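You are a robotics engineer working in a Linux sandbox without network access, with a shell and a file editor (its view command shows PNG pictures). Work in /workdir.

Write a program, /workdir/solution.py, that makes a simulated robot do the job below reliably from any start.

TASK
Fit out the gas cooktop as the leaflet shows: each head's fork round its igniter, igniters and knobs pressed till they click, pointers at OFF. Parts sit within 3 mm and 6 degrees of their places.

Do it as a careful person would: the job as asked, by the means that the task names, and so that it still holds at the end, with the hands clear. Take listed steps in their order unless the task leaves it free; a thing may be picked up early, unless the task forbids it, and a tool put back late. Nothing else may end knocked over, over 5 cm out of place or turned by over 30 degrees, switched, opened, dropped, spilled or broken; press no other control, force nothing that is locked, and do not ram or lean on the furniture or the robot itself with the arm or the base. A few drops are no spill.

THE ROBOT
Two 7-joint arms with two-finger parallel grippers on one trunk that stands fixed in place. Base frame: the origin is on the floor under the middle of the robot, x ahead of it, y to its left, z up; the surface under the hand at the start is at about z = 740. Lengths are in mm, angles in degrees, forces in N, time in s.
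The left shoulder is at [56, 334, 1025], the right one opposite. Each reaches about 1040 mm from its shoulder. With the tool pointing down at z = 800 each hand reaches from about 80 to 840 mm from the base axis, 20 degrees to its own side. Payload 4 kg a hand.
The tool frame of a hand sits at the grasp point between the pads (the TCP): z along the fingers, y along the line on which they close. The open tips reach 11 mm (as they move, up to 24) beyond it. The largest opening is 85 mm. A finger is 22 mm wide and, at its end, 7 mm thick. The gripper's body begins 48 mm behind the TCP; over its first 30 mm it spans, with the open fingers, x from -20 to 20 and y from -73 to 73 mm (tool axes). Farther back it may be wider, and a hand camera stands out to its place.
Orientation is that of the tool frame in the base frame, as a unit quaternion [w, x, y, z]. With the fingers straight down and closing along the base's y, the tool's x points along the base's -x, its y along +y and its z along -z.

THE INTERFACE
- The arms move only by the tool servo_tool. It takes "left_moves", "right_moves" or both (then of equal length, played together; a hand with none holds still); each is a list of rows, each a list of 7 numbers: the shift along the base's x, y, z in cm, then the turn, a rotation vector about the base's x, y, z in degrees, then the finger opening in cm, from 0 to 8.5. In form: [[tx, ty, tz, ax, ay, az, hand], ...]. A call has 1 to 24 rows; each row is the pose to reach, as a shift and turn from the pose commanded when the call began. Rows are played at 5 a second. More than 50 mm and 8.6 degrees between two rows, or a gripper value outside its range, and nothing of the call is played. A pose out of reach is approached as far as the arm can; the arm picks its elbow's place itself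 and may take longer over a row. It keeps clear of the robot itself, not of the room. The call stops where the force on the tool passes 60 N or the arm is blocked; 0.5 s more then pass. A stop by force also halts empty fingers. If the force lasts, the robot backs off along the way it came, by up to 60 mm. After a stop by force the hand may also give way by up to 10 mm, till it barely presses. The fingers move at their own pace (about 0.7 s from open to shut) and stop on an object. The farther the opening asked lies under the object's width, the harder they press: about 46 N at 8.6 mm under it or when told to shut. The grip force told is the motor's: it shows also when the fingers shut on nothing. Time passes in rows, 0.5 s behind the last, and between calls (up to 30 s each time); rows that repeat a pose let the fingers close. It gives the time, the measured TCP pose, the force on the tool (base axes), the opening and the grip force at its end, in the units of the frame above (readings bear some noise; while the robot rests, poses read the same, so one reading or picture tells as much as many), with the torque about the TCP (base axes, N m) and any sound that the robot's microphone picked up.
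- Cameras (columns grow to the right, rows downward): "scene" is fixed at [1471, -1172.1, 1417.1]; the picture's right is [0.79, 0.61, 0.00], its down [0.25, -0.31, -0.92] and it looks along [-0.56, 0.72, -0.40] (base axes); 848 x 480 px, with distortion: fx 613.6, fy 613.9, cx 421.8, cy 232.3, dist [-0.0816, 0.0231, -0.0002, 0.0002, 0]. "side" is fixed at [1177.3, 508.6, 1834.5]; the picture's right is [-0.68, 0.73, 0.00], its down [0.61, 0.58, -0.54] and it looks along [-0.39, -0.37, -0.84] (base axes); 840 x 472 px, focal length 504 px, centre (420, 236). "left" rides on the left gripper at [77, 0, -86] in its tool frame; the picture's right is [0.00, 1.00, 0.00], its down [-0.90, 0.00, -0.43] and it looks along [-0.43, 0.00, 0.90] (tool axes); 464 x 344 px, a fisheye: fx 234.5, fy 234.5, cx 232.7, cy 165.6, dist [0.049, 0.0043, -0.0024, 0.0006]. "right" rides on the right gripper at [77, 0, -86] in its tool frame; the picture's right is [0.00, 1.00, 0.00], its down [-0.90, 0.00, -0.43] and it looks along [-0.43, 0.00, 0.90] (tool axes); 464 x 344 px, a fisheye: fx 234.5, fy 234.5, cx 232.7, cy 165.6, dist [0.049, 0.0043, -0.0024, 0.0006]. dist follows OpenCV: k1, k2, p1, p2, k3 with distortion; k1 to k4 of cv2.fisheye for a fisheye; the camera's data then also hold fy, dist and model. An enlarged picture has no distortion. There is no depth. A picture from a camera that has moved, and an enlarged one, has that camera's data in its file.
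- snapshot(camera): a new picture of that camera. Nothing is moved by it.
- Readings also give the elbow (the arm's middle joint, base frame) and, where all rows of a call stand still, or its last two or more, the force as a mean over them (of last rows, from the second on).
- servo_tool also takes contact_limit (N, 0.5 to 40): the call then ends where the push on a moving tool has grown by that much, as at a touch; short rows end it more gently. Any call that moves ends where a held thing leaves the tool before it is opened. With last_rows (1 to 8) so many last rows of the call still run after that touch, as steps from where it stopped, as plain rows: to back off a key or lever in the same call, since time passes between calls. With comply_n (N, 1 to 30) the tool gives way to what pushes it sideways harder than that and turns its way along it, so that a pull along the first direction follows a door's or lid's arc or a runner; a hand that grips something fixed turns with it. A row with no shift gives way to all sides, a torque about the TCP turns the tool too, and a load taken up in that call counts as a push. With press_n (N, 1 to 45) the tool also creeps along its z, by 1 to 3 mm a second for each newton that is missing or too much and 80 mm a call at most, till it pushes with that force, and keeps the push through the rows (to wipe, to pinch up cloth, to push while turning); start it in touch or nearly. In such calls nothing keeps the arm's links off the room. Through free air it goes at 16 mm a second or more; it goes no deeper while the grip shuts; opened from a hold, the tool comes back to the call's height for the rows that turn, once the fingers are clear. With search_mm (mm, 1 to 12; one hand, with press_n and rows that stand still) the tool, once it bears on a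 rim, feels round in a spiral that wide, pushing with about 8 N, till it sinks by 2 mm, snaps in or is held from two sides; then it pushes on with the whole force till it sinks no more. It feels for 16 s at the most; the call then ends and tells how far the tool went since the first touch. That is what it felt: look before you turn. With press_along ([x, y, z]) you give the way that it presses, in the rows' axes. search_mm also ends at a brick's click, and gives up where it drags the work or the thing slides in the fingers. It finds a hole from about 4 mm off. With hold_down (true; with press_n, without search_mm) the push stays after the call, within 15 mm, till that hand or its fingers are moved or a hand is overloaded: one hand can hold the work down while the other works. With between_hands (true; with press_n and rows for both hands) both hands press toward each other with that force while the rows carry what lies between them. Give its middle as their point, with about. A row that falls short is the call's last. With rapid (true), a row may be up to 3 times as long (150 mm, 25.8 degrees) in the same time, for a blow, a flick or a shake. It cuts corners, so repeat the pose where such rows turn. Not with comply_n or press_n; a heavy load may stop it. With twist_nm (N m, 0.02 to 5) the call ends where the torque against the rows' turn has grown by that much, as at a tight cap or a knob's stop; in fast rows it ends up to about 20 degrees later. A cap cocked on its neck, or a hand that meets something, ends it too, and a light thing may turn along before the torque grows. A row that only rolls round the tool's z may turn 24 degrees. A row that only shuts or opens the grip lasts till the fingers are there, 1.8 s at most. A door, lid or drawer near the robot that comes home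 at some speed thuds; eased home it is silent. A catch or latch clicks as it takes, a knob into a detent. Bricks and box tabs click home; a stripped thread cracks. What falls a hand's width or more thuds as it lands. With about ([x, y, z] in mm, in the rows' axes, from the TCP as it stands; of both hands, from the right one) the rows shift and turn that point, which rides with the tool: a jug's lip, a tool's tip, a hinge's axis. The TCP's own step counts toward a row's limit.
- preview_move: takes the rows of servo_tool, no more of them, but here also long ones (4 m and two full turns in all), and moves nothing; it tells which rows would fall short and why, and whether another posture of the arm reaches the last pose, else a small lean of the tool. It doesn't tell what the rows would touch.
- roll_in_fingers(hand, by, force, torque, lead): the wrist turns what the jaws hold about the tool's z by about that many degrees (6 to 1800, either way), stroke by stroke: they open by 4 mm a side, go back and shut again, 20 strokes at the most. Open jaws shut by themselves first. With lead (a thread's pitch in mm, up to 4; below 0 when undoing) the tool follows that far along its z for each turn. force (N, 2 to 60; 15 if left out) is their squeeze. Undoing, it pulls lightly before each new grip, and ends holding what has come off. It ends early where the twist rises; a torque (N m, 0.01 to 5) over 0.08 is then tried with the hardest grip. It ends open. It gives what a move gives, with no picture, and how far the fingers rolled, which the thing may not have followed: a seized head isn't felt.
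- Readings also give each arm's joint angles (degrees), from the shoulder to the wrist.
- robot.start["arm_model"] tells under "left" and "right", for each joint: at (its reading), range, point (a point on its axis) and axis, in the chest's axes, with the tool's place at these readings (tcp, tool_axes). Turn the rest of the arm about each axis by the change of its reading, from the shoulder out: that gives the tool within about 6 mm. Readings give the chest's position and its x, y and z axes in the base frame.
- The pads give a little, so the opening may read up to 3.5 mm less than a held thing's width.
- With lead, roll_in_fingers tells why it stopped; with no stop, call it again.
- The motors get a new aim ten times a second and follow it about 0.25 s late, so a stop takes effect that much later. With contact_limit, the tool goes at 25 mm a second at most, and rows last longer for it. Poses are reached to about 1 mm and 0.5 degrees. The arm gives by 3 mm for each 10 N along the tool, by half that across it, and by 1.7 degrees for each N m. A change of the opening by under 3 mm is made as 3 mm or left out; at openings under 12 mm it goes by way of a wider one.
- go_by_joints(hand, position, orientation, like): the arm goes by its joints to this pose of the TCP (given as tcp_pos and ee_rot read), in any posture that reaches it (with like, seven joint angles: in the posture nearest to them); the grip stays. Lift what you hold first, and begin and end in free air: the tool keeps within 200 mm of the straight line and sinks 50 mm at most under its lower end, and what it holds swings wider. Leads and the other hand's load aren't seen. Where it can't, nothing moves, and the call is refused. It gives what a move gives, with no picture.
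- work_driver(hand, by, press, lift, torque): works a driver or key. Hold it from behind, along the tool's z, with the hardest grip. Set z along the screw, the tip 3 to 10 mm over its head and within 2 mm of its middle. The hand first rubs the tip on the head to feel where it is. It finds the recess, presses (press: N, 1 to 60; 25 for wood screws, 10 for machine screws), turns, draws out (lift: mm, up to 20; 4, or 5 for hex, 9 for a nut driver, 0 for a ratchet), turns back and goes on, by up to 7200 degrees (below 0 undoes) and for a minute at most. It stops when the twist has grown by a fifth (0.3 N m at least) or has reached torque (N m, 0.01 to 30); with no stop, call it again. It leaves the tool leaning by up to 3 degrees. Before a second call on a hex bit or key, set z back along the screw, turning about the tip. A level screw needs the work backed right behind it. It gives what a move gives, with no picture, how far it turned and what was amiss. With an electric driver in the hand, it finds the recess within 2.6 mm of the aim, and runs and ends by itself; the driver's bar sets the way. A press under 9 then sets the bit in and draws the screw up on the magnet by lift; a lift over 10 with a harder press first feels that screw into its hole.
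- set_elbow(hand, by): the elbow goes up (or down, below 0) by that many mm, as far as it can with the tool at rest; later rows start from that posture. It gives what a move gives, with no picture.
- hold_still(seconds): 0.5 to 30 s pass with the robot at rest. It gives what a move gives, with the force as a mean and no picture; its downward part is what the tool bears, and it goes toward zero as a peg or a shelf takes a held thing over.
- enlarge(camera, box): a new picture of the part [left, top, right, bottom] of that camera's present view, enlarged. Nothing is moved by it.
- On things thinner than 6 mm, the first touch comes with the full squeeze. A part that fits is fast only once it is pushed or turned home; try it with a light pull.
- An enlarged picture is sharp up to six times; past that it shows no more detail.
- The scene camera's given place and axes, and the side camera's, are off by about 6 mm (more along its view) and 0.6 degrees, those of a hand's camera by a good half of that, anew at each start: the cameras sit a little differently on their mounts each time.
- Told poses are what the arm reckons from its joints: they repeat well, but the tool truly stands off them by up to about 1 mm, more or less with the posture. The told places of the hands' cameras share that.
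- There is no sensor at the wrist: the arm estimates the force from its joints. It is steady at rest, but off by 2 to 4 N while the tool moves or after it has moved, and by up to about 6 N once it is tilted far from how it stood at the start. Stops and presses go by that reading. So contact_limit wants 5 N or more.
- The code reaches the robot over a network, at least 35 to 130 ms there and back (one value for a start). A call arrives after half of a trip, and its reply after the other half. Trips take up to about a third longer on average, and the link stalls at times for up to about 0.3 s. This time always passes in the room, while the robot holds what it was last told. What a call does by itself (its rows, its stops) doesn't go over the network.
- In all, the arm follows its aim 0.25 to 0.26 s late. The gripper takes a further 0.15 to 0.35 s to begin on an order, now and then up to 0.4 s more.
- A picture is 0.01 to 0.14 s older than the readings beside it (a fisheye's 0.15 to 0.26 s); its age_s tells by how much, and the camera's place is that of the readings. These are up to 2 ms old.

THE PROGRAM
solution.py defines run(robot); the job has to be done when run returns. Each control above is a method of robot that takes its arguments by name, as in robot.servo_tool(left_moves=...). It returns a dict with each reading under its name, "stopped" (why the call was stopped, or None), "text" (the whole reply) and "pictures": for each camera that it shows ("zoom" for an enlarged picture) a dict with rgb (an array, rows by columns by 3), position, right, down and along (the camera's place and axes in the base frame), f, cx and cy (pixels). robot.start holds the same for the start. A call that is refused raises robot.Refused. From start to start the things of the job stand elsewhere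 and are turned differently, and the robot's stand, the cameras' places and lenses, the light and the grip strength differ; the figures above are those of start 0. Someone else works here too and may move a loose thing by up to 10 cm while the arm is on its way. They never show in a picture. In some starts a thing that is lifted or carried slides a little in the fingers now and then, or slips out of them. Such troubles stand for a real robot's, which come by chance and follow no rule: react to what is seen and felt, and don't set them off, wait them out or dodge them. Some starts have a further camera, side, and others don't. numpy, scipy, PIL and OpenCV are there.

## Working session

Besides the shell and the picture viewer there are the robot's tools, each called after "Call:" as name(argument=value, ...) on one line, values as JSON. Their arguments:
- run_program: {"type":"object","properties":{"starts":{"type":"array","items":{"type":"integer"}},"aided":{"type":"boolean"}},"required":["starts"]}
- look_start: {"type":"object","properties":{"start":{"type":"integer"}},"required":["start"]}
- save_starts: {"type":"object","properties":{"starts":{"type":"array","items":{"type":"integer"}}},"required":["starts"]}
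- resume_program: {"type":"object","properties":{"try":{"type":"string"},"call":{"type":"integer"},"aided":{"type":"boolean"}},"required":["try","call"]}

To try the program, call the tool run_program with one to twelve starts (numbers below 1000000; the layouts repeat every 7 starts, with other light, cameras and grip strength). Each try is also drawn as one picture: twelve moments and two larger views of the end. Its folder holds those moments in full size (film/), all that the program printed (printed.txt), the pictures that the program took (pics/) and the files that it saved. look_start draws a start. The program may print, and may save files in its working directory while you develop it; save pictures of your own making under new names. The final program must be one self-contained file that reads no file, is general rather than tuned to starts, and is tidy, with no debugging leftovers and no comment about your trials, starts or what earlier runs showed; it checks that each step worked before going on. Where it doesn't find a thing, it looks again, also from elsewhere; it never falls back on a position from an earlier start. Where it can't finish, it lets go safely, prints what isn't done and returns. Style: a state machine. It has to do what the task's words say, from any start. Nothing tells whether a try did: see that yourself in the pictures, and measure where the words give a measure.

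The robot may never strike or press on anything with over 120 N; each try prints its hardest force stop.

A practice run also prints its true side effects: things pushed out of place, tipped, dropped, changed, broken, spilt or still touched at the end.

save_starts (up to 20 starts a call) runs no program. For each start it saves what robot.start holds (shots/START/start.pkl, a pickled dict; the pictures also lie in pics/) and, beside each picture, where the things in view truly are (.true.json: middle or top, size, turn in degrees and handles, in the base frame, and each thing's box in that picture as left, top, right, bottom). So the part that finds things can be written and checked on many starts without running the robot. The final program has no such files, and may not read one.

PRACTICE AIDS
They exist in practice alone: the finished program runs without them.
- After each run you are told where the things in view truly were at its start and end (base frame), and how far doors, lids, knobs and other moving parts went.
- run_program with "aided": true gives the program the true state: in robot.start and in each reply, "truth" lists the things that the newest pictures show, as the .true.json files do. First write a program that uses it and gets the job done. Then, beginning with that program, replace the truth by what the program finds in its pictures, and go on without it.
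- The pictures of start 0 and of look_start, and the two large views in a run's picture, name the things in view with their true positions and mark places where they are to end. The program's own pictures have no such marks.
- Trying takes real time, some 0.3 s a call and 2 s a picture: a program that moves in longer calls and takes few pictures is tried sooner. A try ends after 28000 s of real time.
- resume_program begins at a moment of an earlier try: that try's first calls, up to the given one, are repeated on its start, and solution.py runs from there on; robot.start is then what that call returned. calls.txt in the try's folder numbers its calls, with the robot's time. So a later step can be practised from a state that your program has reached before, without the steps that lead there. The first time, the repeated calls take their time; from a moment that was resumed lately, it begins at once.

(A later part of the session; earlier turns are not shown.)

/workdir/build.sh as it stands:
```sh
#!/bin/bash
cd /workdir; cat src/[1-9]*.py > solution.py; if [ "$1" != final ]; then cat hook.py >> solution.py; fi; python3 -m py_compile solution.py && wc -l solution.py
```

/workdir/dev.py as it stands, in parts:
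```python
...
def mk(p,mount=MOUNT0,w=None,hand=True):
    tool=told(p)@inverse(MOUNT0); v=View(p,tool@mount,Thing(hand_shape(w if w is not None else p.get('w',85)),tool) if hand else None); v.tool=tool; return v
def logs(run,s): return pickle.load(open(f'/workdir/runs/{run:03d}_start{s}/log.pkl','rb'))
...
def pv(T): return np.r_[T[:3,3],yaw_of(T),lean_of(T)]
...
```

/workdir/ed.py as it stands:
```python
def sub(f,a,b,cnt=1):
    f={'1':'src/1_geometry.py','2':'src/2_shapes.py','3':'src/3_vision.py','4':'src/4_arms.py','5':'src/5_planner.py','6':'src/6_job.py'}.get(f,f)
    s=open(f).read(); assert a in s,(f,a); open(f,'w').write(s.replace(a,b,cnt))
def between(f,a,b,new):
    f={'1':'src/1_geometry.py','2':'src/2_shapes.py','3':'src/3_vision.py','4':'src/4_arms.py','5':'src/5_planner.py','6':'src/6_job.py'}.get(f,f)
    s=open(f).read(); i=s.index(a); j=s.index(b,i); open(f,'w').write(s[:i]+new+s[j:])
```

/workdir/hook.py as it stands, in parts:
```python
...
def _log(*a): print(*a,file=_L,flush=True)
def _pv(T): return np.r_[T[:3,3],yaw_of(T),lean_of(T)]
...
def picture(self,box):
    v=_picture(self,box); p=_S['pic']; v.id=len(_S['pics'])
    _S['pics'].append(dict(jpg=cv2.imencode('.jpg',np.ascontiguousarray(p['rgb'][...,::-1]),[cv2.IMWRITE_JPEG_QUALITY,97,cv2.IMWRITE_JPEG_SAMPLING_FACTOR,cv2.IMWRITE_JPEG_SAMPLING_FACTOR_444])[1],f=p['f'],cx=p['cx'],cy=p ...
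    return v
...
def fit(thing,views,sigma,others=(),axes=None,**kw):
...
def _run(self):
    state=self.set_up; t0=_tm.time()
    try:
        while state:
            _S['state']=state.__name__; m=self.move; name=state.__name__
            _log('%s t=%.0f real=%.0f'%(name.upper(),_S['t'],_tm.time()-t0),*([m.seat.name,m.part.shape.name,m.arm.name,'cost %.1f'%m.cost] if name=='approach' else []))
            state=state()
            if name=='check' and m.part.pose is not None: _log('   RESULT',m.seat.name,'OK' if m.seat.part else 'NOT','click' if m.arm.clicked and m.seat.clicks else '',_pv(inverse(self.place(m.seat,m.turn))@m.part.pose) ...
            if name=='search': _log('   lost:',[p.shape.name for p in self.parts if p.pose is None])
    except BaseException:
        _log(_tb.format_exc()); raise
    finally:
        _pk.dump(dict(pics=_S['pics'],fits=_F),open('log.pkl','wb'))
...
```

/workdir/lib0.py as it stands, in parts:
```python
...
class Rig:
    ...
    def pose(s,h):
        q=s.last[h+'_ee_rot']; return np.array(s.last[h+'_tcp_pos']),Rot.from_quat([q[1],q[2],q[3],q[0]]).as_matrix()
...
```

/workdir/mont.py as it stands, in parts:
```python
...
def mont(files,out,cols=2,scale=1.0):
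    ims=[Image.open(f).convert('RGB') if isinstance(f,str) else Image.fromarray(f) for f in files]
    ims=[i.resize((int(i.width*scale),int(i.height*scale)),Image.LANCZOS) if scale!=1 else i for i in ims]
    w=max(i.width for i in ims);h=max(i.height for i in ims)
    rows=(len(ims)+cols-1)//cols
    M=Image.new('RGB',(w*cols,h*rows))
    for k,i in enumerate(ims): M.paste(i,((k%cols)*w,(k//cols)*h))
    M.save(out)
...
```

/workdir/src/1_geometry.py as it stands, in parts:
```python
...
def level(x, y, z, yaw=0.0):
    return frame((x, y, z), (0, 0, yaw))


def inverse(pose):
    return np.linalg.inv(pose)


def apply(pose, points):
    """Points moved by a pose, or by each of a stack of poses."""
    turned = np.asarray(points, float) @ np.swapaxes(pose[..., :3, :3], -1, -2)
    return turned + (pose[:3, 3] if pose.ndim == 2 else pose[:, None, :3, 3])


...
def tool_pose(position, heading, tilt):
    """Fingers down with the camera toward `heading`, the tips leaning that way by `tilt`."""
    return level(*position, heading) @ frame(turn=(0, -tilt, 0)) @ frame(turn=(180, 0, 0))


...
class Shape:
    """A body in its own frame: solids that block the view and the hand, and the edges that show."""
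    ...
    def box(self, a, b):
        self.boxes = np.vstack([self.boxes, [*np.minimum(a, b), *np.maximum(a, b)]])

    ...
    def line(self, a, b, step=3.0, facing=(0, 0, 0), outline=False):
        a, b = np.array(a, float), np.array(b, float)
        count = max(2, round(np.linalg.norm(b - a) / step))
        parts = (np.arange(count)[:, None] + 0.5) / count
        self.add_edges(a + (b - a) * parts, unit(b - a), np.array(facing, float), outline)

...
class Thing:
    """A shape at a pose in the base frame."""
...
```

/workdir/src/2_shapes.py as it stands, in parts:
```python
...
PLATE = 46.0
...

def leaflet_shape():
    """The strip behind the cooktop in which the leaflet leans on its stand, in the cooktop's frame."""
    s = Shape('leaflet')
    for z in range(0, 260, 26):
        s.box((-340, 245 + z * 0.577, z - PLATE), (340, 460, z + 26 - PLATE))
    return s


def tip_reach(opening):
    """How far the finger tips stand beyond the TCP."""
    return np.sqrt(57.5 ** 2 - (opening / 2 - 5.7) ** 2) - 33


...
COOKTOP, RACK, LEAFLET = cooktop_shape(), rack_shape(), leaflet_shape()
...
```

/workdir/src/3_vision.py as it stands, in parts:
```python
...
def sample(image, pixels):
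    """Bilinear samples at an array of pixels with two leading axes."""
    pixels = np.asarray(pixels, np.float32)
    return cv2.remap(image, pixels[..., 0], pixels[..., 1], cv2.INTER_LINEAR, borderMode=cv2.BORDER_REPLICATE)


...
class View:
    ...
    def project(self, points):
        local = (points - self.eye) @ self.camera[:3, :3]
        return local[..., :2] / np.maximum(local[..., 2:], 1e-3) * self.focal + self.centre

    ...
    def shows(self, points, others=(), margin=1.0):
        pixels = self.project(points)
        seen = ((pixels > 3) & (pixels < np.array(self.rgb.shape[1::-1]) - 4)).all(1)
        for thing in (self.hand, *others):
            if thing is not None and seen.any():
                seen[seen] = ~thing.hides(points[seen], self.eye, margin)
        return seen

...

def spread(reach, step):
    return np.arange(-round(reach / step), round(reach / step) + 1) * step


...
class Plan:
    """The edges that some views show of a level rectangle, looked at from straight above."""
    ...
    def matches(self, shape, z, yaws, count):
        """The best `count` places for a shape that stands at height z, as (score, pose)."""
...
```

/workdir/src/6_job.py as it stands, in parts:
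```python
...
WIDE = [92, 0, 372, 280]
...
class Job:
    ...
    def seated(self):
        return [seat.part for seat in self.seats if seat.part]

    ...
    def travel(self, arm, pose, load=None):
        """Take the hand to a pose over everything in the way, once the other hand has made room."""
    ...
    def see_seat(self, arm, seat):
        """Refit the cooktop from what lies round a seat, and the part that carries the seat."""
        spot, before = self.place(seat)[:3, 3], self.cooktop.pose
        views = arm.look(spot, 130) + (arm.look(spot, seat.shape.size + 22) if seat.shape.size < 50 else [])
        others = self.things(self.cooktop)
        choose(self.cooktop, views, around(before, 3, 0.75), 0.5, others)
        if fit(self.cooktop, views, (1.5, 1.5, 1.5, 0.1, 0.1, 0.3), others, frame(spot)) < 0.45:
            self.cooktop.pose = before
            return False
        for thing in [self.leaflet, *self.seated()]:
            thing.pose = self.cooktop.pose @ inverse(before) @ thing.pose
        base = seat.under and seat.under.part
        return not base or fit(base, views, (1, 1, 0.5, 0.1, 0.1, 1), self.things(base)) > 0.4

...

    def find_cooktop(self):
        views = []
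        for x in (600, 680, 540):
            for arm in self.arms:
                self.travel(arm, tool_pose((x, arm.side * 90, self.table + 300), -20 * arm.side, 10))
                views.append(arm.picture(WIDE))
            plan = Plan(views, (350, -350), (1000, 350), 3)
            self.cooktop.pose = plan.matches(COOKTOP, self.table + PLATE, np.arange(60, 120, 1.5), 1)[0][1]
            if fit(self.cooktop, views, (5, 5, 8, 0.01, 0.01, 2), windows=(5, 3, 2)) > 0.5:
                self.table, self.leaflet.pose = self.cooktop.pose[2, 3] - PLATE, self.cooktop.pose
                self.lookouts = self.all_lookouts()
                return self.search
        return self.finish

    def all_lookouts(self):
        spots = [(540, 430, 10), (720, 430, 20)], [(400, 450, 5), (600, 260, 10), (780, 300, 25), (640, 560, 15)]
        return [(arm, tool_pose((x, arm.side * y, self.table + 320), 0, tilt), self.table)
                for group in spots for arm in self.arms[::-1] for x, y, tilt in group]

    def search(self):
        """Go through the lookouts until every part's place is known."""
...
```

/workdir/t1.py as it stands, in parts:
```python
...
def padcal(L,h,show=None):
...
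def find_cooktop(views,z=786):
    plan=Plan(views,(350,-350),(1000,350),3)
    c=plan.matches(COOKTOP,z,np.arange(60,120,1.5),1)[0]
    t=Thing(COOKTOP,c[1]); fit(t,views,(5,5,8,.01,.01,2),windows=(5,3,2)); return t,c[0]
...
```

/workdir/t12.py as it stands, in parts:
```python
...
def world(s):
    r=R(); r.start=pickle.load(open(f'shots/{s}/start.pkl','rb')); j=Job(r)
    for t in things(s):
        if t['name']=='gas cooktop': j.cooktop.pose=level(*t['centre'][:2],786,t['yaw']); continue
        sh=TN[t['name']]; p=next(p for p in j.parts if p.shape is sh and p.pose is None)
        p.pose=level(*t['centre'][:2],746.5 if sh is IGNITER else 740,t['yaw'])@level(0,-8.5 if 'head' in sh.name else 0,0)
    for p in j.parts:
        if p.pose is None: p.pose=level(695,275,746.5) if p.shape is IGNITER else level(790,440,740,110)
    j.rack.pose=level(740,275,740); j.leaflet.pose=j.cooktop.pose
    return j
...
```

```bash
cd /workdir && python3 - <<'EOF'
from ed import *
between('2','def leaflet_shape','def tip_reach','''def leaflet_shape():
    """The sheet on its stand; origin in the middle of its lower edge, from which it leans toward +y."""
    s = Shape('leaflet')
    for z in range(0, 260, 26):
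        s.box((-216, z * 0.577 - 8, z), (216, 200, z + 26))
    s.line((-210, -5, 0), (210, -5, 0), step=12, facing=(0, -0.5, -0.87))
    for side in (-1, 1):
        s.line((side * 210, -5, 0), (side * 210, 143.5, 257), step=6, facing=(side, 0, 0))
    return s


''')
sub('3','''def spread(reach, step):''','''def choose_sheet(thing, views, poses, others):
    """Put a sheet at that one of the poses where its edges best part white paper from the brown table."""
    poses, edges, score = np.array(poses), thing.shape.edges, 0
    for view in views:
        brown = np.clip(4 - 5 * view.rgb.min(2) / np.maximum(view.rgb.max(2), 0.1), 0, 1)
        inside, outside = (apply(poses, edges[:, :3] + edges[:, 6:9] * out) for out in (-5, 5))
        seen = view.shows(outside.reshape(-1, 3), others, 4).reshape(len(poses), -1)
        score = score + (seen * (sample(brown, view.project(outside)) - sample(brown, view.project(inside)))).sum(1)
    thing.pose = poses[np.argmax(score)]


def spread(reach, step):''')
EOF
cat > t10.py <<'EOF'
from dev import *
from t1 import padcal,find_cooktop
LEAF={0:(394,-75),1:(398,3),2:(419,-26),3:(400,0),4:(420,-27),5:(425,-120),6:(423,34)}
ims=[]
for s in range(0,12):
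    L=logs(7,s); M={h:padcal(L,h)[0] for h in ('left','right')}
    vs=[mk(p,M[p['hand']]) for p in L if p['name']=='top']; ck,_=find_cooktop(vs[:1])
    vs=[mk([p for p in L if p['name']==n and p['hand']==h][0],M[h]) for n in ('top','side') for h in M]
    t=Thing(LEAFLET,None); t0=time.time(); c=level(ck.pose[0,3]-260,ck.pose[1,3],740,90)
    choose_sheet(t,vs,[c@level(x,y,0,a) for x in spread(180,8) for y in spread(48,8) for a in spread(9,3)],[Thing(box,ck.pose) for box in [COOKTOP]]); t1=time.time()-t0
    print(s,'%.1fs'%t1,pv(t.pose),LEAF[s%7],pv(inverse(ck.pose)@t.pose))
    if s in(0,3,5):
        for v in vs:
            im=(v.rgb*255).astype(np.uint8)
            for u in v.project(apply(t.pose,LEAFLET.edges[:,:3])): cv2.circle(im,tuple(int(x) for x in u),1,(255,0,0),-1)
            ims.append(im)
mont(ims,'v/a.png',4,.7)
EOF
python3 t10.py
```

```text
0 2.5s [411.64 -71.28 740.    90.     0.  ] (394, -75) [-62.83 242.33 -45.21   1.61   0.  ]
1 3.1s [410.94   4.62 740.    87.     0.  ] (398, 3) [ -7.35 244.02 -45.04  -3.15   0.  ]
2 2.8s [421.68 -33.52 740.    84.     0.  ] (419, -26) [-22.78 244.12 -44.39  -6.29   0.  ]
3 3.0s [400.39  -1.31 740.    90.     0.  ] (400, 0) [-14.61 275.73 -44.47   4.69   0.  ]
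4 2.8s [420.23 -27.53 740.    93.     0.  ] (420, -27) [ -4.62 269.03 -45.46  -1.13   0.  ]
5 2.7s [ 443.49 -125.44  740.     90.      0.  ] (425, -120) [-115.71  242.26  -44.52    0.87    0.  ]
6 2.9s [423.65  34.93 740.    90.     0.  ] (423, 34) [ 58.87 264.5  -45.7   -4.06   0.  ]
7 2.6s [404.31 -70.29 740.    90.     0.  ] (394, -75) [-63.49 250.22 -45.14   1.71   0.  ]
8 2.6s [404.61   3.75 740.    87.     0.  ] (398, 3) [ -7.72 252.01 -45.22  -3.06   0.  ]
9 2.4s [413.62 -26.27 740.    87.     0.  ] (419, -26) [-14.77 252.08 -46.23  -3.28   0.  ]
10 2.6s [402.57  -0.22 740.    90.     0.  ] (400, 0) [-13.66 275.78 -45.81   4.5    0.  ]
11 3.2s [420.79 -28.3  740.    93.     0.  ] (420, -27) [ -3.97 269.04 -44.73  -1.27   0.  ]
```

```bash
cd /workdir && python3 - <<'EOF'
from ed import *
between('6','    def find_cooktop','    def all_lookouts','''    def find_cooktop(self):
        beside, above = [arm.picture(WIDE) for arm in self.arms], []
        for x in (600, 680, 540):
            for arm in self.arms:
                self.travel(arm, tool_pose((x, arm.side * 90, self.table + 300), -20 * arm.side, 10))
                above.append(arm.picture(WIDE))
            plan = Plan(above, (350, -350), (1000, 350), 3)
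            self.cooktop.pose = plan.matches(COOKTOP, self.table + PLATE, np.arange(60, 120, 1.5), 1)[0][1]
            if fit(self.cooktop, above, (5, 5, 8, 0.01, 0.01, 2), windows=(5, 3, 2)) > 0.5:
                break
        else:
            return self.finish
        self.table = self.cooktop.pose[2, 3] - PLATE
        poses = [self.cooktop.pose @ level(x, 280 + y, -PLATE, yaw)
                 for x in spread(180, 8) for y in spread(32, 8) for yaw in spread(9, 3)]
        choose_sheet(self.leaflet, beside + above, poses, [self.cooktop])
        self.lookouts = self.all_lookouts()
        return self.search

''')
sub('6',"for thing in [self.leaflet, *self.seated()]:\n            thing.pose = self.cooktop.pose @ inverse(before) @ thing.pose","for part in self.seated():\n            part.pose = self.cooktop.pose @ inverse(before) @ part.pose")
sub('t12.py',"j.leaflet.pose=j.cooktop.pose","j.leaflet.pose=level(LEAF[s][0]+15,LEAF[s][1],740,90)")
sub('hook.py',"    except BaseException","            if name=='find_cooktop' and self.leaflet.pose is not None: _log('   leaflet',_pv(self.leaflet.pose),'table',self.table)\n    except BaseException")
EOF
python3 t12.py 0 1 2 3 4 5 6 | awk '/^start|^\[/{print;next} /knob|relay/||$0~/cost ([3-9]|[1-9][0-9])/{print}' | cut -c1-100; ./build.sh
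```

```text
start 0
  small head     small head right cost 3.1 tilt 35 head   -0   -7 [ 577. -327.  766.] [831, 877] 0.1
  small knob     knob       left  cost 2.0 tilt 30 head  -20  -25 [861. 312. 768.] [833, 862] 1.4s 0
  relay          knob       left  cost 4.6 tilt 20 head   -3  -25 [785. 440. 768.] [863, 863, 844] 1
  large knob     knob       right cost 0.3 tilt 20 head   20   20 [712. -74. 814.] [862] 0.7s 0.0s
  medium knob    knob       left  cost 5.2 tilt 35 head  -27  -25 [895. 398. 768.] [847, 862] 0.3s 0
[]
start 1
  relay          small head right cost 4.8 tilt 15 head   45   25 [ 587. -262.  766.] [831, 842] 0.3
  small knob     knob       left  cost 2.2 tilt 30 head  -21  -23 [779. 340. 768.] [833, 862] 0.7s 0
  medium knob    knob       left  cost 4.3 tilt 35 head  -25  -23 [901. 335. 768.] [847, 862] 0.5s 0
  relay          knob       left  cost 4.7 tilt 15 head   -3  -23 [786. 440. 768.] [862, 862, 843] 0
  large knob     knob       right cost 0.4 tilt 20 head   22   22 [712. -45. 814.] [864, 864, 862] 0
[]
start 2
  relay          small head right cost 5.1 tilt 15 head   44   20 [ 570. -283.  766.] [831, 842] 0.3
  small knob     knob       left  cost 2.8 tilt 35 head  -32  -23 [906. 279. 768.] [802, 825, 862] 1
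  relay          knob       left  cost 4.7 tilt 20 head   -3  -23 [785. 440. 768.] [863, 863, 844] 0
  large knob     knob       right cost 0.4 tilt 20 head   22   22 [723. -67. 814.] [862] 0.5s 0.0s
  relay          knob       left  cost 6.7 tilt 25 head  -25  -23 [851. 435. 768.] [833, 833, 844] 0
  medium knob    knob       right cost 1.5 tilt 20 head   22   22 [723. -67. 814.] [862] 0.0s 0.0s
[]
start 3
  small head     small head right cost 4.2 tilt 25 head   51   30 [ 596. -315.  766.] [831, 877] 0.2
  small knob     knob       left  cost 2.9 tilt 35 head  -36  -27 [877. 372. 768.] [817, 862] 1.3s 0
  relay          knob       left  cost 4.7 tilt 20 head   -3  -27 [785. 440. 768.] [863, 863, 844] 0
  medium knob    knob       right cost 0.8 tilt 20 head   17   17 [730. -71. 814.] [862] 0.4s 0.0s
  relay          knob       left  cost 5.5 tilt 20 head  -50  -27 [805. 339. 768.] [863, 863, 844] 0
  large knob     knob       right cost 0.4 tilt 20 head   17   17 [730. -71. 814.] [864, 864, 862] 0
[]
start 4
  small head     small head right cost 3.1 tilt 35 head    4    4 [ 586. -303.  766.] [831, 831, 877
  small knob     knob       left  cost 3.0 tilt 35 head  -39  -19 [849. 346. 768.] [832, 862] 0.8s 0
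  relay          knob       left  cost 8.6 tilt 20 head   42  -19 [786. 437. 768.] [863, 863, 844] 0
  large knob     knob       right cost 1.6 tilt 25 head  -19   26 [749. -53. 814.] [862] 0.2s 0.0s
  relay          knob       left  cost 7.6 tilt 25 head  -23  -19 [767. 424. 768.] [863, 863, 844] 0
  medium knob    knob       right cost 2.6 tilt 25 head   26   26 [749. -57. 814.] [862] 0.0s 0.0s
[]
start 5
  small head     small head right cost 3.4 tilt 35 head    3   -1 [ 595. -304.  766.] [831, 877] 0.1
  small knob     knob       left  cost 3.1 tilt 35 head  -24  -24 [861. 295. 768.] [832, 862] 1.4s 0
  relay          knob       left  cost 5.6 tilt 25 head  -29  -24 [768. 347. 768.] [863, 863, 844] 0
  large knob     knob       right cost 0.7 tilt 25 head   21   21 [744. -71. 814.] [862] 0.4s 0.0s
  relay          knob       left  cost 6.7 tilt 25 head   -3  -24 [784. 440. 768.] [863, 863, 844] 0
  medium knob    knob       right cost 1.9 tilt 25 head   21   21 [744. -71. 814.] [862] 0.0s 0.0s
[]
start 6
  relay          small head right cost 6.8 tilt 20 head   45   24 [ 588. -284.  766.] [831, 831, 842
  small knob     knob       left  cost 3.1 tilt 35 head  -36  -19 [889. 299. 768.] [832, 862] 0.8s 0
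  relay          knob       left  cost 7.0 tilt 25 head   51  -19 [764. 400. 768.] [863, 863, 844] 0
  large knob     knob       right cost 1.7 tilt 25 head  -19   26 [752. -54. 814.] [862] 0.2s 0.0s
  relay          knob       left  cost 7.6 tilt 25 head   -3  -19 [784. 440. 768.] [863, 863, 844] 0
  medium knob    knob       right cost 2.8 tilt 25 head   26   26 [752. -58. 814.] [862] 0.0s 0.0s
[]
1311 solution.py
```

Call:
run_program(starts=[14,15,16,17], aided=true)

```text
start 14: the program ran to its end; ended at 520 s after 343 calls; force stops 0; side effects: none; picture: runs/012_start14/film.png
truly, at the start (base frame, mm): gas cooktop middle [657.0, -15.0, 772.0], turned 88.0 degrees; large burner head middle [782.0, -295.0, 746.0], turned 94.0 degrees; large burner cap middle [490.0, -304.0, 746.0], turned 82.0 degrees; pan grate middle [820.0, -466.0, 766.0], turned 65.0 degrees; medium burner head middle [683.0, -296.0, 746.0], turned 101.0 degrees; medium burner cap middle [635.0, 284.0, 746.0], turned 75.0 degrees; pan grate middle [552.0, -503.0, 766.0], turned 100.0 degrees; small burner head middle [577.0, -328.0, 746.0], turned 95.0 degrees; small burner cap middle [484.0, 268.0, 746.0], turned 57.0 degrees; pan grate middle [510.0, 477.0, 766.0], turned 102.0 degrees; flame ring middle [725.0, 337.0, 747.0], turned 86.0 degrees; wok ring middle [696.0, 563.0, 752.0], turned 89.0 degrees; igniter middle [785.0, 275.0, 763.0], turned 90.0 degrees; burner knob middle [868.0, 309.0, 752.0], turned 93.0 degrees; igniter middle [740.0, 275.0, 763.0], turned 90.0 degrees; burner knob middle [903.0, 394.0, 752.0], turned 86.0 degrees
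truly, at the end (base frame, mm): gas cooktop middle [657.0, -15.0, 772.0], turned 88.0 degrees; large burner head middle [776.0, -274.0, 746.0], turned 94.0 degrees; large burner cap middle [490.0, -304.0, 746.0], turned 82.0 degrees; pan grate middle [820.0, -466.0, 766.0], turned 65.0 degrees; medium burner head middle [684.0, -296.0, 746.0], turned 104.0 degrees; medium burner cap middle [635.0, 284.0, 746.0], turned 75.0 degrees; pan grate middle [552.0, -503.0, 766.0], turned 100.0 degrees; small burner head middle [741.0, 88.0, 800.0], turned 89.0 degrees; small burner cap middle [484.0, 268.0, 746.0], turned 57.0 degrees; pan grate middle [510.0, 477.0, 766.0], turned 102.0 degrees; flame ring middle [725.0, 337.0, 747.0], turned 86.0 degrees; wok ring middle [696.0, 563.0, 752.0], turned 89.0 degrees; igniter middle [717.0, 88.0, 804.0], turned 74.0 degrees; burner knob middle [868.0, 309.0, 752.0], turned 93.0 degrees; igniter middle [535.0, -116.0, 804.0], turned 54.0 degrees; burner knob middle [903.0, 394.0, 752.0], turned 86.0 degrees
Not done: large head, medium head, flame ring, large cap, medium cap, small cap, large knob, medium knob, small knob, large grate, medium grate, small grate, wok ring

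start 15: the program ran to its end; ended at 484 s after 367 calls; force stops 0; side effects: none; picture: runs/012_start15/film.png
truly, at the start (base frame, mm): gas cooktop middle [655.0, 12.0, 772.0], turned 90.0 degrees; large burner head middle [805.0, -306.0, 746.0], turned 78.0 degrees; large burner cap middle [412.0, -279.0, 746.0], turned 80.0 degrees; pan grate middle [769.0, -488.0, 766.0], turned 79.0 degrees; medium burner head middle [682.0, -275.0, 746.0], turned 87.0 degrees; medium burner cap middle [608.0, 322.0, 746.0], turned 74.0 degrees; pan grate middle [478.0, -460.0, 766.0], turned 98.0 degrees; small burner head middle [581.0, -260.0, 746.0], turned 95.0 degrees; small burner cap middle [514.0, 290.0, 746.0], turned 106.0 degrees; pan grate middle [450.0, 458.0, 766.0], turned 90.0 degrees; flame ring middle [693.0, 380.0, 747.0], turned 97.0 degrees; wok ring middle [664.0, 495.0, 752.0], turned 85.0 degrees; igniter middle [785.0, 275.0, 763.0], turned 90.0 degrees; burner knob middle [909.0, 331.0, 752.0], turned 88.0 degrees; igniter middle [740.0, 275.0, 763.0], turned 90.0 degrees; burner knob middle [786.0, 337.0, 752.0], turned 92.0 degrees
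truly, at the end (base frame, mm): gas cooktop middle [655.0, 12.0, 772.0], turned 90.0 degrees; large burner head middle [804.0, -329.0, 746.0], turned 87.0 degrees; large burner cap middle [412.0, -279.0, 746.0], turned 80.0 degrees; pan grate middle [769.0, -488.0, 766.0], turned 79.0 degrees; medium burner head middle [681.0, -273.0, 746.0], turned 87.0 degrees; medium burner cap middle [608.0, 322.0, 746.0], turned 74.0 degrees; pan grate middle [478.0, -460.0, 766.0], turned 98.0 degrees; small burner head middle [736.0, 117.0, 800.0], turned 91.0 degrees; small burner cap middle [514.0, 290.0, 746.0], turned 106.0 degrees; pan grate middle [450.0, 458.0, 766.0], turned 90.0 degrees; flame ring middle [693.0, 380.0, 747.0], turned 97.0 degrees; wok ring middle [664.0, 495.0, 752.0], turned 85.0 degrees; igniter middle [507.0, 117.0, 804.0], turned 71.0 degrees; burner knob middle [909.0, 331.0, 752.0], turned 88.0 degrees; igniter middle [712.0, 117.0, 804.0], turned 76.0 degrees; burner knob middle [786.0, 337.0, 752.0], turned 92.0 degrees
Not done: large head, medium head, flame ring, large cap, medium cap, small cap, large knob, medium knob, small knob, large grate, medium grate, small grate, wok ring

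start 16: the program ran to its end; ended at 502 s after 321 calls; force stops 0; side effects: none; picture: runs/012_start16/film.png
truly, at the start (base frame, mm): gas cooktop middle [666.0, -10.0, 772.0], turned 90.0 degrees; large burner head middle [783.0, -316.0, 746.0], turned 81.0 degrees; large burner cap middle [419.0, -288.0, 746.0], turned 97.0 degrees; pan grate middle [779.0, -477.0, 766.0], turned 79.0 degrees; medium burner head middle [679.0, -315.0, 746.0], turned 83.0 degrees; medium burner cap middle [631.0, 280.0, 746.0], turned 82.0 degrees; pan grate middle [478.0, -443.0, 766.0], turned 96.0 degrees; small burner head middle [564.0, -283.0, 746.0], turned 104.0 degrees; small burner cap middle [454.0, 258.0, 746.0], turned 91.0 degrees; pan grate middle [484.0, 453.0, 766.0], turned 93.0 degrees; flame ring middle [707.0, 362.0, 747.0], turned 88.0 degrees; wok ring middle [696.0, 489.0, 752.0], turned 96.0 degrees; igniter middle [785.0, 275.0, 763.0], turned 90.0 degrees; burner knob middle [914.0, 274.0, 752.0], turned 81.0 degrees; igniter middle [740.0, 275.0, 763.0], turned 90.0 degrees; burner knob middle [857.0, 432.0, 752.0], turned 88.0 degrees
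truly, at the end (base frame, mm): gas cooktop middle [666.0, -10.0, 772.0], turned 90.0 degrees; large burner head middle [583.0, -115.0, 801.0], turned 89.0 degrees; large burner cap middle [505.0, -179.0, 795.0], turned 155.0 degrees; pan grate middle [779.0, -477.0, 766.0], turned 79.0 degrees; medium burner head middle [547.0, 93.0, 801.0], turned 95.0 degrees; medium burner cap middle [556.0, 94.0, 808.0], turned 67.0 degrees; pan grate middle [478.0, -443.0, 766.0], turned 96.0 degrees; small burner head middle [747.0, 95.0, 800.0], turned 90.0 degrees; small burner cap middle [755.0, 94.0, 807.0], turned 137.0 degrees; pan grate middle [484.0, 453.0, 766.0], turned 93.0 degrees; flame ring middle [591.0, -115.0, 808.0], turned 44.0 degrees; wok ring middle [696.0, 489.0, 752.0], turned 96.0 degrees; igniter middle [548.0, -116.0, 804.0], turned 52.0 degrees; burner knob middle [914.0, 274.0, 752.0], turned 81.0 degrees; igniter middle [722.0, 95.0, 804.0], turned 76.0 degrees; burner knob middle [857.0, 432.0, 752.0], turned 88.0 degrees
Not done: large cap, large knob, medium knob, small knob, large grate, medium grate, small grate, wok ring

start 17: the program ran to its end; ended at 751 s after 497 calls; force stops 0; side effects: none; picture: runs/012_start17/film.png
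truly, at the start (base frame, mm): gas cooktop middle [678.0, -9.0, 772.0], turned 85.0 degrees; large burner head middle [776.0, -307.0, 746.0], turned 95.0 degrees; large burner cap middle [468.0, -312.0, 746.0], turned 65.0 degrees; pan grate middle [748.0, -468.0, 766.0], turned 80.0 degrees; medium burner head middle [680.0, -287.0, 746.0], turned 91.0 degrees; medium burner cap middle [608.0, 303.0, 746.0], turned 84.0 degrees; pan grate middle [468.0, -485.0, 766.0], turned 95.0 degrees; small burner head middle [592.0, -313.0, 746.0], turned 106.0 degrees; small burner cap middle [501.0, 280.0, 746.0], turned 79.0 degrees; pan grate middle [493.0, 461.0, 766.0], turned 75.0 degrees; flame ring middle [666.0, 394.0, 747.0], turned 79.0 degrees; wok ring middle [693.0, 551.0, 752.0], turned 88.0 degrees; igniter middle [785.0, 275.0, 763.0], turned 90.0 degrees; burner knob middle [808.0, 335.0, 752.0], turned 63.0 degrees; igniter middle [740.0, 275.0, 763.0], turned 90.0 degrees; burner knob middle [884.0, 367.0, 752.0], turned 77.0 degrees
truly, at the end (base frame, mm): gas cooktop middle [678.0, -9.0, 772.0], turned 85.0 degrees; large burner head middle [587.0, -107.0, 801.0], turned 88.0 degrees; large burner cap middle [595.0, -107.0, 816.0], turned 90.0 degrees; pan grate middle [576.0, 105.0, 812.0], turned 85.0 degrees; medium burner head middle [569.0, 105.0, 801.0], turned 89.0 degrees; medium burner cap middle [576.0, 105.0, 808.0], turned 70.0 degrees; pan grate middle [594.0, -108.0, 812.0], turned 85.0 degrees; small burner head middle [767.0, 90.0, 800.0], turned 85.0 degrees; small burner cap middle [776.0, 89.0, 807.0], turned 123.0 degrees; pan grate middle [777.0, 89.0, 812.0], turned 85.0 degrees; flame ring middle [594.0, -107.0, 808.0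], turned 40.0 degrees; wok ring middle [594.0, -109.0, 844.0], turned -5.0 degrees; igniter middle [743.0, 91.0, 804.0], turned 77.0 degrees; burner knob middle [834.0, -67.0, 803.0], turned 85.0 degrees; igniter middle [552.0, -104.0, 804.0], turned 57.0 degrees; burner knob middle [829.0, -129.0, 803.0], turned 85.0 degrees
The cooktop is fitted out.
```

```bash
cd /workdir; cat > sm.sh <<'EOF'
#!/bin/bash
# one line per move
for d in "$@"; do echo "== $d"; awk '/^APPROACH/{printf "\n%s %s %s %s %s", $2,$4,$5,$(NF-2),$NF; next} /RESULT/{s=$0; sub(/.*(OK|NOT)/,"",s); printf " %s%s", ($0~/ OK /?"OK":"NOT"), s} /^PUT_BACK/{printf " PUT_BACK"} /^PUSH_HOME/{printf " PUSH"} /search_mm/{printf " probe"} /left the tool/{printf " SLIP"} /  held False/{printf " heldF"} /^SEARCH/{printf " SEARCH"} /lost: \[.+\]/{printf " %s",$0} /Traceback/{printf " CRASH"} END{print ""}' runs/$d/log.txt | tr -s ' '; tail -1 runs/$d/log.txt | cut -c1-60; done
EOF
chmod +x sm.sh; ./sm.sh 012_start14 012_start16 012_start17 | cut -c1-170; grep -h ^FINISH runs/012*/log.txt
```

```text
== 012_start14
 SEARCH
t=60 medium igniter left 0.0 probe OK click [0. 0.1 0.9 0.9 0.1]
t=114 large igniter left 0.0 OK click [-0. 0.1 1. 0.2 0.1]
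t=148 small igniter left 0.0 OK click [-0.7 0.3 0.3 0. 0.4]
t=176 medium head right 0.4 SLIP PUT_BACK SEARCH
t=197 medium head right 0.4 SLIP PUT_BACK SEARCH
t=220 large head right 0.8 PUT_BACK SEARCH
t=239 large head right 0.5 PUT_BACK SEARCH
t=257 large head right 0.5 PUT_BACK SEARCH
t=274 large head right 0.5 PUT_BACK SEARCH
t=293 large head right 0.5 PUT_BACK SEARCH
t=310 large head right 0.5 PUT_BACK SEARCH
t=328 large head right 0.5 PUT_BACK SEARCH
t=346 large head right 0.5 PUT_BACK SEARCH
t=363 small head right 3.2 OK [ 0.4 0. -0.4 0.7 0.5]
t=396 medium head right 4.7 PUT_BACK SEARCH
t=414 relay medium right 7.6 PUT_BACK SEARCH
t=431 relay medium right 7.6 PUT_BACK SEARCH
t=459 relay medium right 8.1 PUT_BACK SEARCH
t=477 relay medium right 8.1 PUT_BACK SEARCH
t=495 relay medium right 8.6 PUT_BACK SEARCH
   #343 519.9 r n4  [ 539.2 -429.9 1059.4] h-0 t10 err [-0.8
== 012_start16
 SEARCH
t=67 medium igniter left 0.0 probe OK click [-0. -0. 0.6 -0. 0.1]
t=119 small igniter left 0.0 OK click [-0.1 0. 0.9 0.4 0. ]
t=150 large igniter left 0.0 probe OK click [-0.2 0.1 0. 0. 0.1]
t=190 medium head right 0.1 OK [-0.2 -0. 0.6 0.2 1.3]
t=228 large head right 0.3 OK [0.6 0.2 0.4 0.1 1.1]
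t=260 relay small right 5.1 SLIP PUT_BACK SEARCH
t=278 relay small right 5.1 OK [-0. -0. -0.9 -0.1 0.1]
t=306 small head left 0.3 OK [-0.5 0.5 0.2 -0.1 0.4]
t=340 flame ring left 1.6 OK [-0.2 0. 1.8 0.4 0.6]
t=371 medium cap left 0.8 OK [ 0. -0.2 0.7 0.3 1.8]
t=400 large cap right 2.4 SLIP heldF PUT_BACK SEARCH lost: ['large cap']
t=466 small cap left 2.7 OK [-0.3 0.6 0.1 0. 0.6]
   #321 502.3 r n9  [ 540.  -430.8 1059.7] h-0 t10 err [ 0. 
== 012_start17
 SEARCH
t=60 medium igniter left 0.0 OK click [ 0.1 0. 0.1 -0. 0.2]
t=92 large igniter left 0.0 probe OK click [-0.4 0.5 -0.1 -0. 0.1]
t=134 small igniter left 0.0 OK click [-0.4 -0.1 0.1 -0. 0.1]
t=165 large head right 0.2 OK [ 0.2 -0.3 0.9 -0.8 1.2]
t=198 medium head right 0.3 OK [ 0.2 -0.2 0.7 0.3 1.1]
t=227 small head right 4.0 OK [ 0.6 0.5 -0.7 0.3 0.5]
t=258 flame ring left 2.0 OK [ 0.6 -0.4 1.9 0.3 0.3]
t=292 medium cap left 0.9 OK [ 0.4 0.4 0.3 -0. 1.3]
t=320 large cap right 1.2 OK [ 0.2 -0.4 0. 0. 0.9]
t=351 small cap left 2.5 OK [ 0.8 0. -0.6 0. 1.1]
t=384 small knob left 2.8 PUT_BACK SEARCH
t=401 small knob left 3.1 OK click [-0.1 -0.8 -0.9 0.1 2.1]
t=436 relay knob left 5.3 OK [-0.2 -1. -0.2 0.1 0.1]
t=467 medium knob right 1.3 NOT [-0.2 0.5 0.7 0.3 0.3] PUSH OK click [-0.1 0.1 -0.3 0.1 0.4]
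t=520 relay knob left 5.8 OK [ 0.3 -0.3 -0. 0.3 0.2]
t=555 large knob right 1.1 OK click [0.1 0.1 0.3 0. 0.4]
t=592 large grate right 0.4 OK [-0.5 -0.3 0.1 0.2 0.2]
t=620 medium grate right 0.5 OK [-0.2 0.8 -0.4 0. 0.2]
t=652 small grate left 0.8 OK [ 0.1 -0.8 0.3 -0.1 0.1]
t=694 wok ring left 0.2 SLIP heldF PUT_BACK SEARCH
t=715 wok ring left 0.1 OK [-0.1 -1.2 -1.1 -0.1 0.2]
   #497 750.9 r n4  [ 540.  -430.  1060.2] h-0 t10 err [0.  
FINISH t=513 real=469
FINISH t=479 real=455
FINISH t=496 real=500
FINISH t=744 real=804
```

```bash
cd /workdir && cat > mv.sh <<'EOF'
#!/bin/bash
# mv.sh run n [from-state] [to-state]
awk -v N=$2 '/^APPROACH/{n++} n==N' runs/$1/log.txt | sed -n "/^${3:-APPROACH}/,/^${4:-CHOOSE}/p" | sed -e 's/ q \[[^]]*\]//' -e "s/\['stops so far[^]]*\]//" -e 's/; the commanded pose.*measured one//' -e "s/'press_along': \[0, 0, -1\], //" -e "s/'contact_limit'/cl/" | tr -s ' ' | cut -c1-${W:-170}
EOF
chmod +x mv.sh; ./mv.sh 012_start14 4 APPROACH PUT; ./mv.sh 012_start14 5 GRASP PUT;  ./mv.sh 012_start14 6 APPROACH SEARCH; ./mv.sh 012_start14 1 ALIGN RELEASE
```

```text
APPROACH t=176 real=191 medium head medium head right cost 0.4
 #124 181.0 l n17 [ 540.9 429.7 1060.8] h-0 t10 err [ 0.9 -0.3 1.1] 0.1 F [ 2. -2.5 2. ] w 22.0 0.1 
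 #125 184.0 r n12 [ 788.1 -296.3 834.6] h39 t15 err [ 1.6 0.5 -0.7] 0.2 F [ 0.3 -0.5 0.6] w 61.1 0.1 
 fit67 medium head v[67] q0.68 [ 789.4 -295.1 743.6 94.2 0. ] | vs truth [97.9 0.3 3.6] yaw -6.8 tilt 0
GRASP t=184 real=196
 #127 186.1 r n6 [ 787.6 -296.8 791.9] h39 t15 err [ 0.6 0.2 -0.6] 0.2 F [ 0.9 -0.6 0.6] w 61.1 0.1 
 #128 187.6 r n4 [ 786.8 -296.9 782.6] h39 t15 err [-0.2 0.1 0.1] 0.3 F [ 0.8 -0.5 0.1] w 61.1 0.1 
 #129 189.0 r n4 {cl: 8} [ 787. -297. 768.5] h39 t15 err [0. 0. 0.5] 0.3 F [0.3 0.5 2.1] w 61.7 1.4 
 #130 190.8 r n1 [ 790. -297.5 778.2] h39 t15 err [ 3. -0.5 9.7] 0.3 F [ 0.1 -0.1 2. ] w 0.0 29.9 stopped in row 1 (right hand): the held thing left the tool 
PUT_BACK t=191 real=202
GRASP t=201 real=210
 #138 202.9 r n6 [ 792.6 -297.4 792.1] h37 t15 err [ 0.9 0.5 -0.7] 0.3 F [-0.1 0.7 1.2] w 61.1 0.0 
 #139 204.3 r n4 [ 792. -298.1 782.6] h37 t15 err [ 0.3 -0.2 -0.2] 0.4 F [-0.4 0.6 0.6] w 61.1 0.0 
 #140 205.8 r n4 {cl: 8} [ 791.7 -298.3 768.7] h37 t15 err [-0. -0.4 0.4] 0.2 F [-1.1 -0.5 1.8] w 61.7 0.4 
 #141 207.8 r n1 [ 795.5 -300.4 778.7] h37 t16 err [ 3.8 -2.1 10. ] 1.1 F [-1.5 0.3 1.8] w 0.0 31.2 stopped in row 1 (right hand): the held thing left the tool 
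PUT_BACK t=208 real=215
APPROACH t=220 real=229 large head large head right cost 0.8
 #154 224.9 r n14 [ 690.7 -295.5 828.7] h52 t15 err [ 1.3 0.1 -0.4] 0.4 F [-0.7 -0.6 1.5] w 71.3 0.0 
 fit81 large head v[78] q0.65 [ 690. -295.8 737.4 101.1 0. ] | vs truth [-95.3 -21.4 -2.6] yaw 8.1 tilt 0
GRASP t=225 real=232
 #156 226.9 r n6 [ 689.1 -297.2 782.4] h56 t15 err [ 0.4 0.7 -1.8] 0.4 F [-0.2 0.5 1. ] w 71.3 0.1 
 #157 228.4 r n4 [ 688.8 -298.1 774.7] h56 t15 err [ 0.1 -0.2 0.5] 0.2 F [-1.1 0.3 1.9] w 71.3 0.1 
 #158 230.0 r n5 {cl: 8} [ 688.4 -298. 759.8] h56 t15 err [-0.3 -0.1 0.1] 0.4 F [0. 0.6 2.1] w 71.3 0.1 
 #159 231.8 r n1 [ 689.3 -297.4 763.2] h56 t15 err [0.9 0.6 3.4] 0.2 F [-0.9 1.5 5.4] w 50.8 38.7 
PUT_BACK t=232 real=237
 #160 233.4 r n1 [ 689.2 -297.4 763.2] h56 t15 err [-0.1 0. 0. ] 0.1 F [-0.2 1.1 1. ] w 71.3 0.1 
 #161 235.3 r n6 [ 688.9 -298.3 829.6] h56 t15 err [-0.3 -0.9 -3.6] 0.0 F [ 0.3 0. -1. ] w 70.7 0.0 
SEARCH t=235 real=241
ALIGN t=80 real=93
 #70 82.0 l n5 [508.1 95.8 860.7] h-27 t10 err [-0.5 0.5 0.9] 0.1 F [-0.2 0.8 0.2] w 12.4 38.7 
 #71 83.7 l n5 [508.7 94.8 841.8] h-27 t10 err [ 0.1 -0.5 -0.1] 0.1 F [1.7 0.3 3.2] w 12.4 38.6 
 #72 85.1 l n4 [509. 95.4 833.8] h-27 t10 err [ 0.4 0.1 -0.1] 0.1 F [2.6 0.2 3.5] w 12.4 38.9 
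 fit53 igniter v[51] q0.98 [511.5 94.2 798.6 -21.8 0.2] | vs truth [-228.5 -180.7 52.1] yaw -1.8 tilt 0
 held True [ 0.49 -0.02 1.41 0.02 -0.4 0.2 ]
SEAT_PART t=85 real=98
 #74 87.2 l n7 {cl: 8} [508.7 95.2 827.4] h-27 t10 err [ 0.1 -0.1 8. ] 0.1 F [0.8 0.1 2.7] w 12.4 38.6 stopped in row 6 (left hand): the force on the tool changed by as m
 #75 104.6 l n3 {'press_n': 10, 'search_mm': 4} [507.5 94.7 823. ] h-26 t11 err [-1.2 -0.5 -4.4] 2.1 F [13.8 5. 6. ] w 12.4 39.0 ['the left tool went since the first touc
 #76 106.3 l n5 {'press_n': 3, 'comply_n': 2} [507.9 94.9 823.1] h-26 t10 err [0.4 0.2 0.1] 1.1 F [5.5 1.5 3.5] w 12.4 38.8 
 #77 108.5 l n8 {'press_n': 21.34, 'comply_n': 2} [507.9 95.6 821.7] h-26 t11 err [ 0. 0.7 -1.4] 0.8 F [ 1.3 0.7 20.4] w 12.4 38.6 snap 
 #78 110.2 l n5 {'press_n': 3, 'comply_n': 2} [508.1 95.6 821.8] h-26 t10 err [0.2 0. 0.1] 0.3 F [ 3.3 -1.1 3.9] w 12.4 39.2 
RELEASE t=110 real=128
```

```bash
cd /workdir && for a in "012_start16 1" "012_start16 3" "012_start17 2" "012_start17 3"; do W=260 ./mv.sh $a ALIGN RELEASE | tail -n +4 | grep -v "^RELEASE\|^SEAT\|held"; echo; done; awk '/^APPROACH/{exit} {print}' runs/012_start14/log.txt | grep -E "head" | cut -c1-140
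```

```text
 #67 90.2 l n4 [514.6 95.9 833.4] h-30 t9 err [ 0.1 -0.2 0.1] 0.3 F [2.2 0.1 0.7] w 12.5 39.5 
 fit45 igniter v[43] q0.97 [516.8 94.4 799.1 -24.8 0.1] | vs truth [-223.2 -180.7 52.6] yaw 0.2 tilt 0
 #69 92.0 l n7 {cl: 8} [515.5 95.5 827.9] h-30 t10 err [ 1. -0.6 9.1] 0.1 F [ 0.3 0.8 -1. ] w 12.5 38.8 stopped in row 5 (left hand): the force on the tool changed by as much as was asked; the commanded pose now lies on the row's line, as far along as the tool
 #70 109.4 l n3 {'press_n': 10, 'search_mm': 4} [514. 95.7 822.5] h-29 t10 err [-1.5 0.2 -5.4] 1.3 F [13.4 9.1 4.8] w 12.5 38.8 ['the left tool went since the first touch: [-1.2, -0.6, 0.0]']
 #71 111.1 l n5 {'press_n': 3, 'comply_n': 2} [514.6 96.4 822.7] h-29 t9 err [0.6 0.7 0.2] 1.4 F [4.2 2.3 2.5] w 12.5 38.4 
 #72 113.3 l n8 {'press_n': 21.12, 'comply_n': 2} [514.7 96.7 821.7] h-30 t10 err [ 0.1 0.3 -1. ] 0.5 F [ 0.2 2.1 21.5] w 12.5 38.4 snap 
 #73 114.9 l n5 {'press_n': 3, 'comply_n': 2} [514.8 96.7 821.7] h-30 t10 err [0.1 0. 0. ] 0.3 F [ 3.3 -0.3 4.3] w 12.5 39.2 

 #114 173.8 l n4 [ 546. -113.2 834.5] h-45 t10 err [ 0.2 -0.2 0.1] 0.1 F [ 1.9 1.2 -0.6] w 12.5 38.5 
 fit57 igniter v[57] q0.98 [ 547.9 -115.6 799.1 -40. 0.1] | vs truth [-0.1 0.5 -0.4] yaw 0.0 tilt 0
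 #116 175.9 l n7 {cl: 8} [ 546.2 -113. 827.9] h-45 t10 err [0.4 0. 8.1] 0.1 F [ 1.3 -0.1 -0.7] w 12.5 38.7 stopped in row 6 (left hand): the force on the tool changed by as much as was asked; the commanded pose now lies on the row's line, as far along as the t
 #118 184.5 l n8 {'press_n': 21.175, 'comply_n': 2} [ 545.4 -112. 821.9] h-44 t12 err [ 0.3 -0.2 -1.6] 0.5 F [-0.6 1.4 20.2] w 12.5 38.4 snap 
 #119 186.2 l n5 {'press_n': 3, 'comply_n': 2} [ 545.5 -112.1 822. ] h-44 t12 err [ 0.1 -0.1 0.1] 0.3 F [ 3.8 -2.9 3.8] w 12.5 39.1 

 #83 114.6 l n4 [ 549.7 -102.6 834.6] h-40 t10 err [ 0.3 -0.2 0.2] 0.4 F [-0.2 0.9 -0.4] w 12.5 50.1 
 fit47 igniter v[45] q0.97 [ 551.4 -104.5 798.7 -34.3 0.2] | vs truth [-0.6 -0.4 -0.8] yaw -0.3 tilt 0
 #85 116.6 l n7 {cl: 8} [ 550.1 -102.3 828.1] h-40 t9 err [0.6 0.2 8.1] 0.2 F [0.6 1.5 0.1] w 12.5 49.5 stopped in row 6 (left hand): the force on the tool changed by as much as was asked; the commanded pose now lies on the row's line, as far along as the tool
 #87 128.8 l n8 {'press_n': 27.445, 'comply_n': 2} [ 548.8 -101.4 822.2] h-41 t12 err [-0.7 0. -1.7] 1.0 F [-2.8 3.4 26.5] w 12.5 49.8 snap 
 #88 130.3 l n5 {'press_n': 3, 'comply_n': 2} [ 549. -101.6 822.3] h-41 t12 err [ 0.2 -0.2 0.1] 0.8 F [ 1.8 -0.3 6. ] w 12.5 49.7 

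 #106 155.3 l n4 [739.2 92.6 834.5] h-20 t15 err [-0.1 0.2 -0.5] 0.4 F [-0.5 1. -0.6] w 12.5 50.0 
 fit53 igniter v[52] q0.98 [742.9 90.3 798.4 -14.8 0.6] | vs truth [-0. -0.5 -1.1] yaw 0.2 tilt 0
 #108 157.2 l n7 {cl: 8} [739.6 92.6 823.9] h-20 t15 err [0.3 0.2 3.4] 0.3 F [ 1.7 0.5 -0.9] w 12.5 49.6 stopped in row 6 (left hand): the force on the tool changed by as much as was asked; the commanded pose now lies on the row's line, as far along as the too
 #109 159.4 l n8 {'press_n': 27.280000000000005, 'comply_n': 2} [738.7 93.1 822.5] h-20 t16 err [-0.9 0.5 -1.4] 1.9 F [-2.1 1.1 24.4] w 12.5 49.6 snap 
 #110 161.0 l n5 {'press_n': 3, 'comply_n': 2} [738.8 93.1 822.5] h-20 t16 err [0.1 0. 0. ] 0.3 F [ 4.1 -0.2 5.3] w 12.5 49.6 

      fit7 large head v[11] q0.63 [ 690.8 -294.1  738.3   97.4    0. ] | vs truth [-99.7  -0.2  -1.7] yaw 3.4 tilt 0
      fit8 medium head v[12] q0.53 [ 584.  -327.3  738.6   94.5    0. ] | vs truth [-107.5  -32.    -1.4] yaw -6.5 tilt 0
      fit9 medium head v[13] q0.41 [ 784.8 -298.5  739.3   88.7    0. ] | vs truth [93.3 -2.3 -0.7] yaw -12.3 tilt 0
      fit10 small head v[14] q0.93 [ 584.  -327.4  739.9   94.7    0. ] | vs truth [-1.5 -0.1 -0.1] yaw -0.3 tilt 0
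      fit19 large head v[23] q0.63 [ 689.4 -293.9  738.1   96.4    0. ] | vs truth [-101.1    0.2   -1.9] yaw 2.4 tilt 0
      fit20 small head v[23] q0.85 [ 583.3 -327.8  740.    92.6    0. ] | vs truth [-2.1 -0.2  0. ] yaw -2.4 tilt 0
      fit23 medium head v[25] q0.60 [ 788.8 -294.9  740.8   94.2    0. ] | vs truth [97.4  0.5  0.8] yaw -6.8 tilt 0
```

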